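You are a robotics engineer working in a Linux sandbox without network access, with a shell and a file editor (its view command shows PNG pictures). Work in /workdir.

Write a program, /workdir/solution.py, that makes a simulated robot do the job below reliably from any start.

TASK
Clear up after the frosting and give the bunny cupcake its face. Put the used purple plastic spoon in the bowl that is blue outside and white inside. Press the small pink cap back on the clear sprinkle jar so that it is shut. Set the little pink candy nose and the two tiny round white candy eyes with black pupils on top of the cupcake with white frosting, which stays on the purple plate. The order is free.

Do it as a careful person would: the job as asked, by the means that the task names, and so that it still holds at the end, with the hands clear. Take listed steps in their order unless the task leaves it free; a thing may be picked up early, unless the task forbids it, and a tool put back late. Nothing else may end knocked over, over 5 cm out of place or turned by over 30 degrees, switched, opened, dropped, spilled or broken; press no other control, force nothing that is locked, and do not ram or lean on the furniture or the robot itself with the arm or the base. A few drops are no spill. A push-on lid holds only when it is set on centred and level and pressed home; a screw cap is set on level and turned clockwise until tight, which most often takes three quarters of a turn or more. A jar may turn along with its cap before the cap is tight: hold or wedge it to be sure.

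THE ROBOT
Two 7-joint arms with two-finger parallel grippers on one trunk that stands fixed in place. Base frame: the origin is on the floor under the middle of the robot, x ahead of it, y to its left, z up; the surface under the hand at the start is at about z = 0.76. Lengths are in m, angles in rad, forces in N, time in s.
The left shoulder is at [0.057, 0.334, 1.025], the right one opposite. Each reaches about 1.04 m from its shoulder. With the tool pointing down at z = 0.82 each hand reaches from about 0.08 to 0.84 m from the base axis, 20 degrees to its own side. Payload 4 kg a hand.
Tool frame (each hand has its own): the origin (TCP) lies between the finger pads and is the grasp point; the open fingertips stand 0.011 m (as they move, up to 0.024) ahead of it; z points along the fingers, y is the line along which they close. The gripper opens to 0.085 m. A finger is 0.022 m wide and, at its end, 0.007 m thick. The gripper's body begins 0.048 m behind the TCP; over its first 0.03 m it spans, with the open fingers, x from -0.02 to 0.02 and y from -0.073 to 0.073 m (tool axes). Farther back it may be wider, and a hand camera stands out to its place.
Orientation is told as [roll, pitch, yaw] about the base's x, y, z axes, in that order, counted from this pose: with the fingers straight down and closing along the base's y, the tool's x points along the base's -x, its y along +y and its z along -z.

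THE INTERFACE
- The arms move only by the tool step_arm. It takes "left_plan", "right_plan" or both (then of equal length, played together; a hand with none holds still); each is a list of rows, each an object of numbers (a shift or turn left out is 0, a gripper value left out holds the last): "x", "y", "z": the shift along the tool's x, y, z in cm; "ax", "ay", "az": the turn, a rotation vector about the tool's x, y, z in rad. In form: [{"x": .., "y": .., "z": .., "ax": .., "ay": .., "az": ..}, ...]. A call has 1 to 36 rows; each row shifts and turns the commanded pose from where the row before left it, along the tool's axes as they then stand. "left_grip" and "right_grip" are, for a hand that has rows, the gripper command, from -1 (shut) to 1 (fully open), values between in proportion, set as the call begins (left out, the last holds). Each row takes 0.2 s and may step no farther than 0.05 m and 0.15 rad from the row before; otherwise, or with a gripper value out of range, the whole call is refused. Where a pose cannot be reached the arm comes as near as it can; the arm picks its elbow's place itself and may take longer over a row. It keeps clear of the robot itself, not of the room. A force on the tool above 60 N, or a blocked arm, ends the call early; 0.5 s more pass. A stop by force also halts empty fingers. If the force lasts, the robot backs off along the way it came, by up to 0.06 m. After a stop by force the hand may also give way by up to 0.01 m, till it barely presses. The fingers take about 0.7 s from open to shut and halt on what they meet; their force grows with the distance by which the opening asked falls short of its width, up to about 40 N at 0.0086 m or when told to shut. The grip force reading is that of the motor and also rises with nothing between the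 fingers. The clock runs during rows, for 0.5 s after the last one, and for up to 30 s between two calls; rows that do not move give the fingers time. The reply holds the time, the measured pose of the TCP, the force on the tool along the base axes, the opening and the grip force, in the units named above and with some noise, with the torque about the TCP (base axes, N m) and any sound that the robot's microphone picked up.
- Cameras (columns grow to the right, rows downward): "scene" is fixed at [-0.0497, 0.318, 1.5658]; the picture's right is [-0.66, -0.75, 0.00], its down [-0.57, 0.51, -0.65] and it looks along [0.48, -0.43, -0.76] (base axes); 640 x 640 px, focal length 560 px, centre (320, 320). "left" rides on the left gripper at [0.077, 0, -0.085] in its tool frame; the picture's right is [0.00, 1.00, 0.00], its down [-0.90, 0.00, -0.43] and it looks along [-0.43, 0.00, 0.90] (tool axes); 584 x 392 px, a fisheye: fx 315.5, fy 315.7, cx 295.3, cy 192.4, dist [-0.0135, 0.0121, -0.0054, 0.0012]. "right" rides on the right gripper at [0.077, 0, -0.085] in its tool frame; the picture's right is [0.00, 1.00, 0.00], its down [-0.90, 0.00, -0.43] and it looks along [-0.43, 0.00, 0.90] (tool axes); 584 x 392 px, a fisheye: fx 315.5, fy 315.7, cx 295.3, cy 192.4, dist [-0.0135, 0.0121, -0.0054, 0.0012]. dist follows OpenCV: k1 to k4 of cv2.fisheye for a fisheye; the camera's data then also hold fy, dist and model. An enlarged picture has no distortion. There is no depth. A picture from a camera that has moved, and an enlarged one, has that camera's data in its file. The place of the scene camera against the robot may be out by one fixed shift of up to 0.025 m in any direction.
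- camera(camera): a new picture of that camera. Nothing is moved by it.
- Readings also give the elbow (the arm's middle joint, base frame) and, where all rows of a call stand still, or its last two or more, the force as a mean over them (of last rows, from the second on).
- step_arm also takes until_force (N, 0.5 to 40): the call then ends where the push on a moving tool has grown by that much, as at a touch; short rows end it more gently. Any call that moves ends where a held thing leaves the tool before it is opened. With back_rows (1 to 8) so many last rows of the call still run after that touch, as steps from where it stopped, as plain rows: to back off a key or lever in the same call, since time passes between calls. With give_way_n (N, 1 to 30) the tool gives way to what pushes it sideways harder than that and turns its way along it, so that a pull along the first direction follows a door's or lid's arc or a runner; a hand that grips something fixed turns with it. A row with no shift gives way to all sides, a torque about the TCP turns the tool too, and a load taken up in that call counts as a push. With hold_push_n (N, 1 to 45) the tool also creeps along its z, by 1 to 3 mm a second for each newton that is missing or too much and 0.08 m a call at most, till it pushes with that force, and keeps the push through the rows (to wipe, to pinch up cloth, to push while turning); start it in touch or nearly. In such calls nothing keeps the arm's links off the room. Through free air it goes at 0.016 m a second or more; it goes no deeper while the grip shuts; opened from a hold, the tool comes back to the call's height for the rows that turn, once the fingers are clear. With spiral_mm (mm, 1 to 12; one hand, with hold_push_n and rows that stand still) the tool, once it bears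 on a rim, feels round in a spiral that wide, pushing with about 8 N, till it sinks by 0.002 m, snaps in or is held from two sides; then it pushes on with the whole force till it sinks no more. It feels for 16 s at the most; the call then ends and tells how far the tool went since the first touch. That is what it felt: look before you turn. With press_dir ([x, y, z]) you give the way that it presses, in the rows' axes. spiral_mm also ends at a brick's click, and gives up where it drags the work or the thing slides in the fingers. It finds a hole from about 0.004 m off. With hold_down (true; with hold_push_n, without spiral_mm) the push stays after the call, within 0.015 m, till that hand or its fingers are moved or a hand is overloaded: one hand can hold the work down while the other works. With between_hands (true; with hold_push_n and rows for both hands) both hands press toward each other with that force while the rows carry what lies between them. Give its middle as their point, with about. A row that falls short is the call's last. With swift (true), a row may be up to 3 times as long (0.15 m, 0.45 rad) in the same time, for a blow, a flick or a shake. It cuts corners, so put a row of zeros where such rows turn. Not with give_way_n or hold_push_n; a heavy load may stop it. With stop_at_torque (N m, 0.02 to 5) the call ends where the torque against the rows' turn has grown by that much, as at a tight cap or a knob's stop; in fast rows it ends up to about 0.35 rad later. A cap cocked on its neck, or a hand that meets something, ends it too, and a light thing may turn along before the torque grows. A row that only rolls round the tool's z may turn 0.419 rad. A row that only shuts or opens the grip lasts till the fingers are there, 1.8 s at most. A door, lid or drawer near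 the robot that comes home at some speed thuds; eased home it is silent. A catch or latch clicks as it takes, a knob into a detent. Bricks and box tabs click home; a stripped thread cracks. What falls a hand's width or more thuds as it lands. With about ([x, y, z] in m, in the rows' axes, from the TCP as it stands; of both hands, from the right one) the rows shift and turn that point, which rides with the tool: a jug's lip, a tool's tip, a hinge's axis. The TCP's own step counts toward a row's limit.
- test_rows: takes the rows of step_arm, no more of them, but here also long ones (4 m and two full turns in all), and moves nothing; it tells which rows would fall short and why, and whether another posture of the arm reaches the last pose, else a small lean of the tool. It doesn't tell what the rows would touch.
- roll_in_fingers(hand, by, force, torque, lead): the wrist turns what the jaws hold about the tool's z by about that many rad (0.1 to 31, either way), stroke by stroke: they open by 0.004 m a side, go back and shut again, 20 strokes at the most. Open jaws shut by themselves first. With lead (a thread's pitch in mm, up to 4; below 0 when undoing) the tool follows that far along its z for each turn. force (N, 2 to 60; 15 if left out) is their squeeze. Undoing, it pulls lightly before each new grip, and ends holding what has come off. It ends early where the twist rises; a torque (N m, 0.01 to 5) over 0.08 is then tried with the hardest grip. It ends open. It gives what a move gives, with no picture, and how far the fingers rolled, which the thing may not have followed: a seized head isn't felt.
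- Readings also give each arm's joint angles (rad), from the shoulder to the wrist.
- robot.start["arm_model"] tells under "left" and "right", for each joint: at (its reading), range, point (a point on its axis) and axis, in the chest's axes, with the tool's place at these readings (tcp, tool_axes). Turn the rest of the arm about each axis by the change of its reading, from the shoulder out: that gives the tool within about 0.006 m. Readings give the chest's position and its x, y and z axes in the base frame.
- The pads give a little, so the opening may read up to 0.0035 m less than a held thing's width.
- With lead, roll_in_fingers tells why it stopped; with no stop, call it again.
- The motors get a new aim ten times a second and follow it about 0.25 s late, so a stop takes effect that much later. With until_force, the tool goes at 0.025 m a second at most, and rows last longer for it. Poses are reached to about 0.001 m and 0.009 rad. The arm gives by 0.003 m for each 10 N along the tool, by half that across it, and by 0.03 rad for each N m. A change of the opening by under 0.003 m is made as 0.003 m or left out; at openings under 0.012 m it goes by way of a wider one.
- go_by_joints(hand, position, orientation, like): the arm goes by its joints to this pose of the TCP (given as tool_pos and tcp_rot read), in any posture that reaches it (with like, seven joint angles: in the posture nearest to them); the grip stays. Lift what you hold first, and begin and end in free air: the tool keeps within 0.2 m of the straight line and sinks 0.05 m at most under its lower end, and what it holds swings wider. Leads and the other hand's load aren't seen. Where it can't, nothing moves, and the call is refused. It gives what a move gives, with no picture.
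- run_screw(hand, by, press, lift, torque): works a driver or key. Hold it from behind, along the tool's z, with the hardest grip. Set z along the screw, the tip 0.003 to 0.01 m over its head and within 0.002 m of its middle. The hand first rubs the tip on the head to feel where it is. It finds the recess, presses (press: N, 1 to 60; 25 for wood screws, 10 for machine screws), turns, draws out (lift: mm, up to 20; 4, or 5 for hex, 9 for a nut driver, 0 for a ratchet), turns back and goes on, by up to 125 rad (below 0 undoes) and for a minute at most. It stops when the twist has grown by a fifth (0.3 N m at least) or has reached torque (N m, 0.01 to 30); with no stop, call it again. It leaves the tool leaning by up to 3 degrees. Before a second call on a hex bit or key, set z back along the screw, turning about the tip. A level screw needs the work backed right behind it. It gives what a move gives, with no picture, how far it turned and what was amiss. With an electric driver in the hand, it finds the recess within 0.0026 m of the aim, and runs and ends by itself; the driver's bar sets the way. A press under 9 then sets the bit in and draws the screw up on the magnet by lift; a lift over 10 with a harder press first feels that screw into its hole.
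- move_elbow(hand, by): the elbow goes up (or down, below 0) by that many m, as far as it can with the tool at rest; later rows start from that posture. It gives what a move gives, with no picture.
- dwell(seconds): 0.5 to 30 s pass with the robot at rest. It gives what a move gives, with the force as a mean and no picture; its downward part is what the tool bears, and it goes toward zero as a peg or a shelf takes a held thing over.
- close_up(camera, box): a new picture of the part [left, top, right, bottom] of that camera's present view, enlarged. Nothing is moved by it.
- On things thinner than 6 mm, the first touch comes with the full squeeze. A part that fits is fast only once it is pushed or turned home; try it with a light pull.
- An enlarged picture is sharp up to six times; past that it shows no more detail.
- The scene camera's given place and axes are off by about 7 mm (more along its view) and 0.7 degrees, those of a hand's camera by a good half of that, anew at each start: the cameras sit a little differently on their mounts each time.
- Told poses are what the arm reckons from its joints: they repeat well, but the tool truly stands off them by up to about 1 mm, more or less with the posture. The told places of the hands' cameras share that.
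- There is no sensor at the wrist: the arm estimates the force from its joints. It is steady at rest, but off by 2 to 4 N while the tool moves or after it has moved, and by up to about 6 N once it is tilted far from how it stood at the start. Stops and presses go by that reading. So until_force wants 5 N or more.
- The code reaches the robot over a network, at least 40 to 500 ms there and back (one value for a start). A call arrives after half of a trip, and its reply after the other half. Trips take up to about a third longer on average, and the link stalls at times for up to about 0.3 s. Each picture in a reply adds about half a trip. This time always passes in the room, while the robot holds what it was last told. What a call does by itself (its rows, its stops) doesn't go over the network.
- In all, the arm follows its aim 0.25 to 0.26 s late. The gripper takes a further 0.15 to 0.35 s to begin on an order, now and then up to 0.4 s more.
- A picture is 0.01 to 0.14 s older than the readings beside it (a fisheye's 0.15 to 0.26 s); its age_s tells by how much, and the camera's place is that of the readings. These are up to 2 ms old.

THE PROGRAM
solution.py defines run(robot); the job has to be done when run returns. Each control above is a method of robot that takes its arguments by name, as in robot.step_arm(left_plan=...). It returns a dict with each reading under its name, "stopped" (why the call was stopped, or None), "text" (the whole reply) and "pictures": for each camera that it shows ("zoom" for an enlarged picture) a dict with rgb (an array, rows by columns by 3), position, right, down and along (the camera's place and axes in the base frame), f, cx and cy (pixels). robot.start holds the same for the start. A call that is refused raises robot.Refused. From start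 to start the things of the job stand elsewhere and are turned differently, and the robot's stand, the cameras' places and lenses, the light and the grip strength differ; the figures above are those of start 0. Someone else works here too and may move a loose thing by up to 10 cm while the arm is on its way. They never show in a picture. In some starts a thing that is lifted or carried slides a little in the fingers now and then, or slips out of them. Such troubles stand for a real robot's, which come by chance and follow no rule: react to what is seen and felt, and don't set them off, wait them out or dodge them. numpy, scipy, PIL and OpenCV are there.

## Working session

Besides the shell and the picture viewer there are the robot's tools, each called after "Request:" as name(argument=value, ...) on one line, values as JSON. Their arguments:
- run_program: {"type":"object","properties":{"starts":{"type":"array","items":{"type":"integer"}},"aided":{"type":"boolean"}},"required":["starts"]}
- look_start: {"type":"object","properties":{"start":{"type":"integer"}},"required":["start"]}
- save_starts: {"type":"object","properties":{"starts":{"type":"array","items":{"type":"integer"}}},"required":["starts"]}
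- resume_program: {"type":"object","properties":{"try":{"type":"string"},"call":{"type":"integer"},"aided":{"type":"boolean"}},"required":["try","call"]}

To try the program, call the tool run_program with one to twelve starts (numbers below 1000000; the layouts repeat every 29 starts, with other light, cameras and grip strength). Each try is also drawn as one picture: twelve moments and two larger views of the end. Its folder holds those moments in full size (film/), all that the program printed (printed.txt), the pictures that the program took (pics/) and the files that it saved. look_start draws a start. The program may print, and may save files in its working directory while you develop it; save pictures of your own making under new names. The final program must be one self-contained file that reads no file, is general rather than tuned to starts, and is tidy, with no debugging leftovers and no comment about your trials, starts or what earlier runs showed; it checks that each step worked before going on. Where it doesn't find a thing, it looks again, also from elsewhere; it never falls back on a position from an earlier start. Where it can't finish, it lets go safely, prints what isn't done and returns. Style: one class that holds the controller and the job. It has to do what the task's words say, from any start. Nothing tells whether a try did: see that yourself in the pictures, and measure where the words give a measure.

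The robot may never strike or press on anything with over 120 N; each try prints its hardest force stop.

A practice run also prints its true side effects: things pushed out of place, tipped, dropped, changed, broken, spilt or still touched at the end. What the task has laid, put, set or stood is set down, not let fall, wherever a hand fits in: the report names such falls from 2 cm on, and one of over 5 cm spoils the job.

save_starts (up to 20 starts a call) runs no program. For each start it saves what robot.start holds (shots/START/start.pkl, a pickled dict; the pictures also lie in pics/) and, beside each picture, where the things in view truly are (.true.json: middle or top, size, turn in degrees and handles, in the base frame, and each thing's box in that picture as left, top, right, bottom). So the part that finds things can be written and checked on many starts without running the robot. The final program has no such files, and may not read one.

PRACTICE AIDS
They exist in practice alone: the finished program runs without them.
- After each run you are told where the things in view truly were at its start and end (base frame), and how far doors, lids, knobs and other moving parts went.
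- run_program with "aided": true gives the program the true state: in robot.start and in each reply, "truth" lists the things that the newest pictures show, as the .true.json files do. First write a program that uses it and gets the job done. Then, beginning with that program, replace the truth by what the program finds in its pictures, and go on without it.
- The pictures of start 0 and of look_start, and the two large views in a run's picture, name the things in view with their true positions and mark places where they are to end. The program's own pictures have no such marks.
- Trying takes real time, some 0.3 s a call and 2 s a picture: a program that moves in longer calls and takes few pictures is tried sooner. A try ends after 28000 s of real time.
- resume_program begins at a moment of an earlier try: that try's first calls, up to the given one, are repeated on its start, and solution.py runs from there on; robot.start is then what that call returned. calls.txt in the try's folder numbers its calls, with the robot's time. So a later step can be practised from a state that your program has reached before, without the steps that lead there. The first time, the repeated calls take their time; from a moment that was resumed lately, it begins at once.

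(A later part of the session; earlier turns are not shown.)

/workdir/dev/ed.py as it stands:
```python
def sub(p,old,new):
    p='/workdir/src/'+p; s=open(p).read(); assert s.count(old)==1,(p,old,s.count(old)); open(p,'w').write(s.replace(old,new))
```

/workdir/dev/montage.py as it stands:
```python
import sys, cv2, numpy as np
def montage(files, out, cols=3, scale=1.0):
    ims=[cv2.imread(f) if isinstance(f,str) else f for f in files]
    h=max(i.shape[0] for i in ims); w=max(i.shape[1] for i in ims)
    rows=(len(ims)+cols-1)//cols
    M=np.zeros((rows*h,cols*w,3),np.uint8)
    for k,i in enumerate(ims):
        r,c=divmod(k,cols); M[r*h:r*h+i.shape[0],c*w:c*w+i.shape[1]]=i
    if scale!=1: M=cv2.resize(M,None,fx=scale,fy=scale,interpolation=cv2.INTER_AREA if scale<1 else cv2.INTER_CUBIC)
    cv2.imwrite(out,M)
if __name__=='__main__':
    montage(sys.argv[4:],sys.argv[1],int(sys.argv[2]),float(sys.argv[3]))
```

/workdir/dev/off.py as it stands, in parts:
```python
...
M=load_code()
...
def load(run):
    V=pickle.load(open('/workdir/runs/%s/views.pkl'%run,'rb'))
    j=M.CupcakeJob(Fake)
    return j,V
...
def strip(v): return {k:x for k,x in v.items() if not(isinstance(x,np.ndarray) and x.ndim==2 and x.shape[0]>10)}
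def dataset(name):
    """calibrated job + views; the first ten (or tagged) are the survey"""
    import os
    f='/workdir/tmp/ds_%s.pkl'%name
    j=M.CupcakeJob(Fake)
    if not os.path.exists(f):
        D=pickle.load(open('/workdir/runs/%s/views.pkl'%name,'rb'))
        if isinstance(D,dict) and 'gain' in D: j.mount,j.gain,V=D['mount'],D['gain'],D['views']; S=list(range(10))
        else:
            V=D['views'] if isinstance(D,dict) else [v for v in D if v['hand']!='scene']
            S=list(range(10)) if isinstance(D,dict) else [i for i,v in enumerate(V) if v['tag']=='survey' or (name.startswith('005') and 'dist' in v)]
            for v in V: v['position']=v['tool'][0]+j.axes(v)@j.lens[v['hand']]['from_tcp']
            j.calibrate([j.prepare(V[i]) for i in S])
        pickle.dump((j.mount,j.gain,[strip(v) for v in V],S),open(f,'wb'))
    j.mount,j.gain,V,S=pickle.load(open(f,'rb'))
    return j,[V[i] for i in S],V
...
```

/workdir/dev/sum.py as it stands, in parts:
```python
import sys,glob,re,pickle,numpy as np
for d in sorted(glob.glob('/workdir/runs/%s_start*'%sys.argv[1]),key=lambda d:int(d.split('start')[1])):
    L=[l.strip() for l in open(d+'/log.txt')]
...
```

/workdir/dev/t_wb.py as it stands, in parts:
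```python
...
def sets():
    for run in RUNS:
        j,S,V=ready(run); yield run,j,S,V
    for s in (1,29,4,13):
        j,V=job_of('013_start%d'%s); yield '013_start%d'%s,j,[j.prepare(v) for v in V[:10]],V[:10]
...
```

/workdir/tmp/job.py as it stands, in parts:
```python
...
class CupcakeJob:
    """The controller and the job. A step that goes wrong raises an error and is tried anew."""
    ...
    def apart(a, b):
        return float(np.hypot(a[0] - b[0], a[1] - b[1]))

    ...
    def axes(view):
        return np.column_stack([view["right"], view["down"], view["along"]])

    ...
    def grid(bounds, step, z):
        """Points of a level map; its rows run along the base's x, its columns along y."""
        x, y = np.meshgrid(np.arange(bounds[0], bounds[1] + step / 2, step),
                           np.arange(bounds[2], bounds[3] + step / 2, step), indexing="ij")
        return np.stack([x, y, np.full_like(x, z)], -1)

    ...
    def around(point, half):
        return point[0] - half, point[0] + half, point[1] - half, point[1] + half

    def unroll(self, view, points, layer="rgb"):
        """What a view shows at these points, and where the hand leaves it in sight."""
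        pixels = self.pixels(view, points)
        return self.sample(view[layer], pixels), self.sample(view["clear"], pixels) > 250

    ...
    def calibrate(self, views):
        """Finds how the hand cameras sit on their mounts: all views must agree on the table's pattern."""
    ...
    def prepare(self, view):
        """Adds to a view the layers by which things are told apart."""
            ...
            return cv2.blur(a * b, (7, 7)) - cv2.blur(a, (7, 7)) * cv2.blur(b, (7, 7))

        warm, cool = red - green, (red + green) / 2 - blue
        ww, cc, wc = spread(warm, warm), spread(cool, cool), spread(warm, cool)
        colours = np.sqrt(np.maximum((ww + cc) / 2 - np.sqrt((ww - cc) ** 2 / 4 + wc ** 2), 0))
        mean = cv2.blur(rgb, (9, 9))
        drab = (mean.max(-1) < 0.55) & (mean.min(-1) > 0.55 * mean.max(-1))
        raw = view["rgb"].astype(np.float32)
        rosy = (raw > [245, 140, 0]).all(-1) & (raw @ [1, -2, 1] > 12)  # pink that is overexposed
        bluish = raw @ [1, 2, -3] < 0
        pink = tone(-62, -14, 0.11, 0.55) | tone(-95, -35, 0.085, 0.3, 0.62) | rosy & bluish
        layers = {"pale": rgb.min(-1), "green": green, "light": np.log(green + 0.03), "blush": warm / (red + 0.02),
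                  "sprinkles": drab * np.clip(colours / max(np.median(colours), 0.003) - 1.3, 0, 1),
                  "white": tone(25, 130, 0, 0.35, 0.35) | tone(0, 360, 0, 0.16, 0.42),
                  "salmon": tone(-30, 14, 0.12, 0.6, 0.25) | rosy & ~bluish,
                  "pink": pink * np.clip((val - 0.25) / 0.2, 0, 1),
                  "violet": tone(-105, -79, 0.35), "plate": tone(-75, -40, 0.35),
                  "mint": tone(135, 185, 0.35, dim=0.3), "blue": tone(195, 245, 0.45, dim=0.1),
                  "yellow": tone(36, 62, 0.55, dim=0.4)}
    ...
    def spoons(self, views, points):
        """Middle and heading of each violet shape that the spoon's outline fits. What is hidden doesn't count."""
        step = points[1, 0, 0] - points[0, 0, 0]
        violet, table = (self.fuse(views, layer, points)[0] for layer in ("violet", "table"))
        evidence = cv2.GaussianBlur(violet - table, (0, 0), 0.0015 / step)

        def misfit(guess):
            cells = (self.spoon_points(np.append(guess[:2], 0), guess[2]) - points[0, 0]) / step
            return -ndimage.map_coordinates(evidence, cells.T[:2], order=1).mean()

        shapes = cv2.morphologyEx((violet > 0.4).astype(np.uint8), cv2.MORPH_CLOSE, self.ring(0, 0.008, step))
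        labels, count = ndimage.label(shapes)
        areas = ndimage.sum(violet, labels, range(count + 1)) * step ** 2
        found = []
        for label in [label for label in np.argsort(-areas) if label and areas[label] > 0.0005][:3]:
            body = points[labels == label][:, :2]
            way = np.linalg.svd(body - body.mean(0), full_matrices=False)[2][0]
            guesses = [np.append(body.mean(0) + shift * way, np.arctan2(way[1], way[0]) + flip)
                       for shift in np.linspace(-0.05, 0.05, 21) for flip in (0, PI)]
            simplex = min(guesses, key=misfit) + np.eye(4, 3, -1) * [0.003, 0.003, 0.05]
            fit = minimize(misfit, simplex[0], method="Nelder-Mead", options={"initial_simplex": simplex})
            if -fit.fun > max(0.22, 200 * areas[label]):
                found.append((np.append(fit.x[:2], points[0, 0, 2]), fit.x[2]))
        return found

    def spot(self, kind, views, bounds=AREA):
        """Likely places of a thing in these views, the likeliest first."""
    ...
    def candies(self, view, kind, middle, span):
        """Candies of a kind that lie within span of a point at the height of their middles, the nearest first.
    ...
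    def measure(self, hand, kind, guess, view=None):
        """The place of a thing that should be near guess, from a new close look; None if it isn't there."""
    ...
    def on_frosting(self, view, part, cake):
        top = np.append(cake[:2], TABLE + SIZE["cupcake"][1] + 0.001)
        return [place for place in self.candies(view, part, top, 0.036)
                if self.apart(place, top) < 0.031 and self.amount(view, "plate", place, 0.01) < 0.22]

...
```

View /workdir/tmp/m1.png

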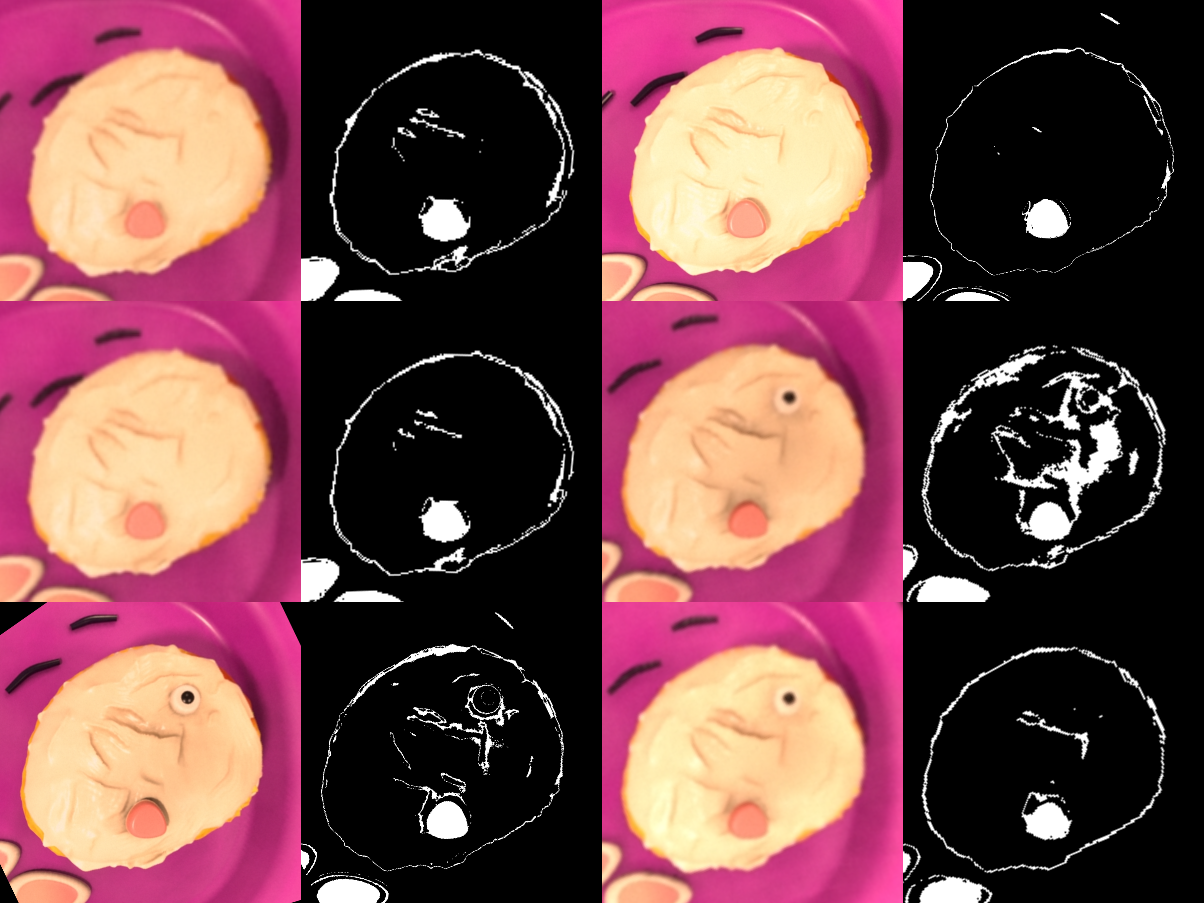

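```bash
cd /workdir/dev; cat > mk_face.py <<'E'
# builds tmp/face_ds/RUN.pkl: calibrated read_face views from the pics folders
from off import *
import json,os,re
from multiprocessing import Pool
from PIL import Image
os.makedirs('/workdir/tmp/face_ds',exist_ok=True)
def one(d):
    run=d.split('/')[-1]; out='/workdir/tmp/face_ds/%s.pkl'%run
    if os.path.exists(out): return
    j=M.CupcakeJob(Fake); L=j.lens['left']; rel=j.axes(L).T@L['turn']; V=[]; hand=None
    for f in sorted(glob.glob(d+'/pics/*.png')):
        n,cam=os.path.basename(f)[:-4].split('_')
        if int(n)==0 or cam=='scene': continue
        m=json.load(open(f[:-3]+'json')); hand=cam if cam!='zoom' else hand
        v={k:(np.array(x) if isinstance(x,list) else x) for k,x in m.items()}; v.update(hand=hand,n=int(n),file=f,width=0.0853)
        A=j.axes(v); u,_,w=np.linalg.svd(A); A=u@w
        if cam!='zoom': tool=(v['position']-A@L['from_tcp'],A@rel)
        v['tool']=tool; V.append(v)
    def rgb(v): v['rgb']=np.array(Image.open(v['file']).convert('RGB')); return v
    S=[j.prepare(rgb(v)) for v in V[:10]]; j.calibrate(S); cakes=j.spot('cupcake',S); sets=[]
    for a,b,c in zip(V[12:],V[13:],V[14:]):
        if 'dist' in a and 'dist' not in b and 'dist' in c and c['n']-a['n']==2 and cakes:
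            cake=j.measure(a['hand'],'cupcake',cakes[0],j.prepare(rgb(a)))
            if cake is not None and j.apart(a['tool'][0],cake)<0.07: sets.append((cake,[strip(rgb(v)) for v in (b,c)]))
    pickle.dump((j.mount,j.gain,sets),open(out,'wb'))
def safe(d):
    try: one(d)
    except Exception as e: print(d,repr(e))
if __name__=='__main__':
    D=[d for r in sys.argv[1:] for d in sorted(glob.glob('/workdir/runs/%s_start*'%r))]
    with Pool(os.cpu_count()) as p: p.map(safe,D,1)
E
nproc; time OMP_NUM_THREADS=1 timeout 570 python3 mk_face.py 038 039 040 047 048 049 031 029 2>&1 | tail; ls ../tmp/face_ds | wc -l
```

```text
2
/workdir/runs/039_start2914 ValueError('operands could not be broadcast together with shapes (0,) (3,) ')
/workdir/runs/039_start2916 ValueError('operands could not be broadcast together with shapes (0,) (3,) ')
/workdir/runs/039_start2918 ValueError('operands could not be broadcast together with shapes (0,) (3,) ')
/workdir/runs/039_start5816 ValueError('operands could not be broadcast together with shapes (0,) (3,) ')
/workdir/runs/039_start5818 ValueError('operands could not be broadcast together with shapes (0,) (3,) ')
/workdir/runs/040_start19 ValueError('operands could not be broadcast together with shapes (0,) (3,) ')
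/workdir/runs/040_start21 ValueError('operands could not be broadcast together with shapes (0,) (3,) ')
/workdir/runs/040_start24 ValueError('operands could not be broadcast together with shapes (0,) (3,) ')
/workdir/runs/040_start25 ValueError('operands could not be broadcast together with shapes (0,) (3,) ')
/workdir/runs/040_start28 ValueError('operands could not be broadcast together with shapes (0,) (3,) ')
32
real	1m37.744s
user	3m1.744s
sys	0m5.180s
```

```bash
cd /workdir/dev; ls ../tmp/face_ds | sed 's/_start.*//' | uniq -c | tr '\n' ' '; echo; cat ../runs/040_start19/pics/005_left.json; echo; ls -la ../runs/040_start19/pics | head -20 | awk '{print $5,$9}' | tr '\n' ' '; echo; ls -la ../runs/038_start2900/pics | head -12 | awk '{print $5,$9}' | tr '\n' ' '; python3 -c "
import mk_face
mk_face.one('/workdir/runs/040_start19')" 2>&1 | tail -8
```

```text
     12 047      12 048       8 049 


    S=[j.prepare(rgb(v)) for v in V[:10]]; j.calibrate(S); cakes=j.spot('cupcake',S); sets=[]
                                           ~~~~~~~~~~~^^^
  File "/workdir/tmp/job.py", line 428, in calibrate
    matches = self.table_matches(views, slack)
  File "/workdir/tmp/job.py", line 391, in table_matches
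    far = np.linalg.norm(places - points[r, c], axis=1)
                         ~~~~~~~^~~~~~~~~~~~~~
ValueError: operands could not be broadcast together with shapes (0,) (3,) cat: ../runs/040_start19/pics/005_left.json: No such file or directory
ls: cannot access '../runs/040_start19/pics': No such file or directory
ls: cannot access '../runs/038_start2900/pics': No such file or directory
```

```bash
cd /workdir/dev; python3 - <<'E'
from ed import sub
sub('20_find.py','''        rosy = (raw > [245, 140, 0]).all(-1) & (raw @ [1, -2, 1] > 12)  # pink that is overexposed
''','''        rosy = (raw > [245, 140, 0]).all(-1) & (raw @ [1, -2, 1] > 12)  # pink that is overexposed
        rosy &= raw @ (gain * [0, -0.97, 1]) > 0  # and not cream in a warm light
''')
E
cat > t_face4.py <<'E'
from off import *
import os
from multiprocessing import Pool
src=open('/workdir/tmp/job.py').read().replace('''        found = []
        self.fit=''','''        found = []; self.score=score.copy(); self.pts=points
        self.fit=''')
ns={}; exec(src,ns); J=ns['CupcakeJob']
def one(f):
    j=J(Fake); j.mount,j.gain,sets=pickle.load(open(f,'rb')); out=[]
    for k,(cake,views) in enumerate(sets):
        o=views[0]['hand'][0]+':'
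        for v in views:
            v=j.prepare(dict(v)); n=j.on_frosting(v,'nose',cake); sc=j.score*(np.linalg.norm((j.pts-cake)[...,:2],axis=-1)<0.03)
            p=j.pts.reshape(-1,3)[np.argmax(sc)]; second=(sc*(np.linalg.norm(j.pts-p,axis=-1)>0.0075)).max()
            o+='%d%d(%.1f %.1f)'%(len(n),len(j.on_frosting(v,'eye',cake)),sc.max(),second)
        out.append(o)
    return os.path.basename(f)[:-4].replace('start','')+' '+' '.join(out)
if __name__=='__main__':
    with Pool(2) as p: print('\n'.join(p.map(one,sorted(glob.glob('/workdir/tmp/face_ds/%s*.pkl'%(sys.argv[1] if len(sys.argv)>1 else ''))))))
E
OMP_NUM_THREADS=1 python3 t_face4.py | sed 's/0\.\([0-9]\)/.\1/g' | cut -c1-210
```

```text
047_302 r:00(.4 .4)00(.4 .4) r:10(1.4 .4)10(1.0 .4) l:11(1.0 .4)11(1.0 .4) r:12(1.0 .4)12(1.0 .4)
047_309 r:00(.4 .4)00(.4 .4) r:10(1.0 .4)10(1.0 .4) l:11(1.0 .4)11(1.0 .4) l:12(1.0 .4)12(1.0 .4)
047_310 r:00(.4 .4)00(.4 .4) r:00(.4 .4)00(.4 .4) r:00(.4 .4)00(.4 .4) r:00(.4 .4)00(.4 .4) r:00(.4 .4)00(.4 .4) r:10(1.4 .4)10(1.0 .4) l:11(1.4 .4)11(1.0 .4) l:12(1.4 .4)12(1.0 .4) r:12(1.0 .4)12(1.0 .4)
047_311 l:00(.4 .4)00(.4 .4) l:10(1.0 .4)10(1.3 .4) l:10(1.0 .4)10(1.4 .4) l:11(1.0 .4)10(1.4 .4) l:11(1.0 .4)11(1.0 .4) l:12(1.0 .4)11(1.2 .4)
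047_312 r:00(.4 .4)00(.4 .4) r:00(.5 .4)00(.4 .4)
047_313 r:10(1.0 .4)10(1.0 .4) l:11(1.0 .4)11(1.0 .4) r:12(1.0 .4)12(1.0 .4)
047_314 l:00(.4 .4)00(.4 .4) l:10(1.0 .4)10(1.0 .4) l:11(1.0 .4)11(1.0 .4) l:12(1.0 .4)12(1.0 .4)
047_315 r:00(.4 .4)00(.4 .4) l:10(1.0 .4)10(1.0 .4) l:11(1.0 .4)11(1.0 .4) l:12(1.0 .4)12(1.0 .4)
047_316 r:00(.4 .4)00(.4 .4) l:10(1.0 .4)10(1.0 .4) l:11(1.0 .4)11(1.0 .4) l:12(1.0 .4)12(1.0 .4)
047_317 r:00(.4 .4)00(.4 .4) l:10(1.0 .4)10(1.0 .4) l:11(1.0 .4)11(1.0 .4) r:12(1.0 .4)12(1.0 .4)
047_318 r:00(.4 .4)00(.4 .4) l:11(1.0 .4)11(1.0 .4) l:12(1.1 .4)12(1.0 .4)
047_341 r:00(.4 .4)00(.4 .4) r:00(.4 .4)00(.4 .4) l:10(1.0 .4)10(1.0 .4) l:11(1.0 .4)11(1.0 .4) l:12(1.0 .4)12(1.0 .4)
048_4060 l:00(.4 .4)00(.4 .4) l:10(1.1 .4)10(1.0 .4) l:11(1.4 .4)11(1.0 .4) l:12(1.4 .4)12(1.0 .4)
048_4061 r:00(.4 .4)00(.4 .4) r:00(.4 .4)00(.4 .4) l:11(1.0 .4)11(1.0 .4) l:12(1.0 .4)12(1.0 .4)
048_4062 r:00(.4 .4)00(.4 .4) r:10(1.0 .4)10(1.0 .4) r:11(1.0 .4)11(1.0 .4) r:12(1.0 .4)12(1.0 .4)
048_4063 r:10(1.0 .4)10(1.0 .4) r:11(1.0 .4)11(1.0 .4) l:12(1.0 .4)12(1.0 .4)
048_4064 r:00(.4 .4)00(.4 .4) l:10(1.0 .4)10(1.0 .4) l:12(1.2 .4)12(1.0 .4)
048_4065 l:00(.4 .4)00(.4 .4) l:10(1.0 .4)10(1.1 .4) l:11(1.0 .4)10(1.0 .4) l:12(1.4 .4)10(.7 .4)
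048_4066 r:10(1.0 .4)10(1.0 .4) r:11(1.3 .4)11(1.0 .4) l:12(1.0 .4)12(1.0 .4)
048_4067 l:00(.4 .4)00(.4 .4) l:00(.4 .4)00(.4 .4) l:10(1.0 .4)10(1.0 .4) l:11(1.0 .4)11(1.0 .4) l:12(1.0 .4)12(1.0 .4)
048_4068 r:00(.4 .4)00(.4 .4) l:10(1.0 .4)10(1.0 .4) l:11(1.0 .4)11(1.0 .4) l:12(1.0 .4)12(1.0 .4)
048_4069 r:00(.4 .4)00(.4 .4) l:10(1.4 .4)10(1.0 .4) l:11(1.0 .4)11(1.0 .4) l:12(1.1 .5)10(1.0 .4)
048_4070 r:00(.4 .4)00(.4 .4) r:00(.4 .4)00(.4 .4) l:10(1.0 .4)10(1.0 .4) l:11(1.0 .4)11(1.0 .4) l:12(1.0 .4)12(1.0 .4)
048_4071 r:00(.4 .4)00(.4 .4) r:11(1.0 .4)11(1.0 .4) r:11(1.0 .4)11(1.0 .4) l:12(1.0 .4)12(1.0 .4)
049_4069 r:00(.4 .4)00(.4 .4) l:10(1.5 .4)10(1.0 .4) l:31(1.0 .6)11(1.1 .4) l:32(1.2 .8)11(1.4 .4)
049_4072 r:00(.4 .4)00(.4 .4) r:10(1.0 .4)10(1.0 .4) l:11(1.0 .4)11(1.0 .4) r:12(1.1 .4)12(1.0 .4)
049_4073 r:00(.4 .4)00(.4 .4) r:10(1.0 .4)10(1.0 .4) l:11(1.0 .4)11(1.3 .4) l:12(1.1 .4)12(1.0 .4)
049_4074 l:00(.4 .4)00(.4 .4) l:10(1.0 .4)10(1.0 .4) l:11(1.4 .4)11(1.0 .4) l:12(1.0 .4)12(1.0 .4)
049_4075 r:00(.4 .4)00(.4 .4) r:00(.7 .4)00(.4 .4) l:10(1.4 .4)10(1.0 .4) r:11(1.1 .4)11(1.0 .4) r:12(1.0 .4)12(1.0 .4)
049_4076 r:00(.4 .4)00(.4 .4) l:10(1.0 .4)10(1.0 .4) l:11(1.0 .4)11(1.0 .4) l:12(1.0 .4)12(1.0 .4)
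049_4077 r:00(.4 .4)00(.4 .4) l:10(1.4 .4)10(1.0 .4) r:10(1.1 .4)10(1.0 .4) l:11(1.4 .4)10(1.3 .4) l:12(1.0 .4)11(1.4 .4)
049_4078 r:00(.4 .4)00(.4 .4) r:10(1.0 .4)10(1.0 .4) r:11(1.1 .4)11(1.0 .4) l:12(1.0 .4)12(1.0 .4)
```

```bash
cd /workdir/dev; cat > t_face5.py <<'E'
from off import *
ims=[]
for run,k,vi in (('049_start4069',2,0),('049_start4069',3,0),('049_start4075',1,0),('048_start4065',3,1),('048_start4069',3,1),('047_start311',3,1)):
    j=M.CupcakeJob(Fake); j.mount,j.gain,sets=pickle.load(open('/workdir/tmp/face_ds/%s.pkl'%run,'rb')); cake,views=sets[k]; v=j.prepare(dict(views[vi]))
    top=np.append(cake[:2],M.TABLE+0.052); P=j.grid(j.around(top,0.045),0.0003,top[2]); rgb=j.unroll(v,P)[0]
    m=cv2.cvtColor((j.unroll(v,P,'salmon')[0]*255).astype(np.uint8),cv2.COLOR_GRAY2BGR)
    for p in j.candies(v,'nose',top,0.036): c=((p-P[0,0])[:2]/0.0003).astype(int); cv2.circle(m,(int(c[1]),int(c[0])),20,(0,0,255),1)
    ims+=[rgb[...,::-1].copy(),m]
montage(ims,'/workdir/tmp/m1.png',4,1)
E
python3 t_face5.py
```

```text
(no output)
```

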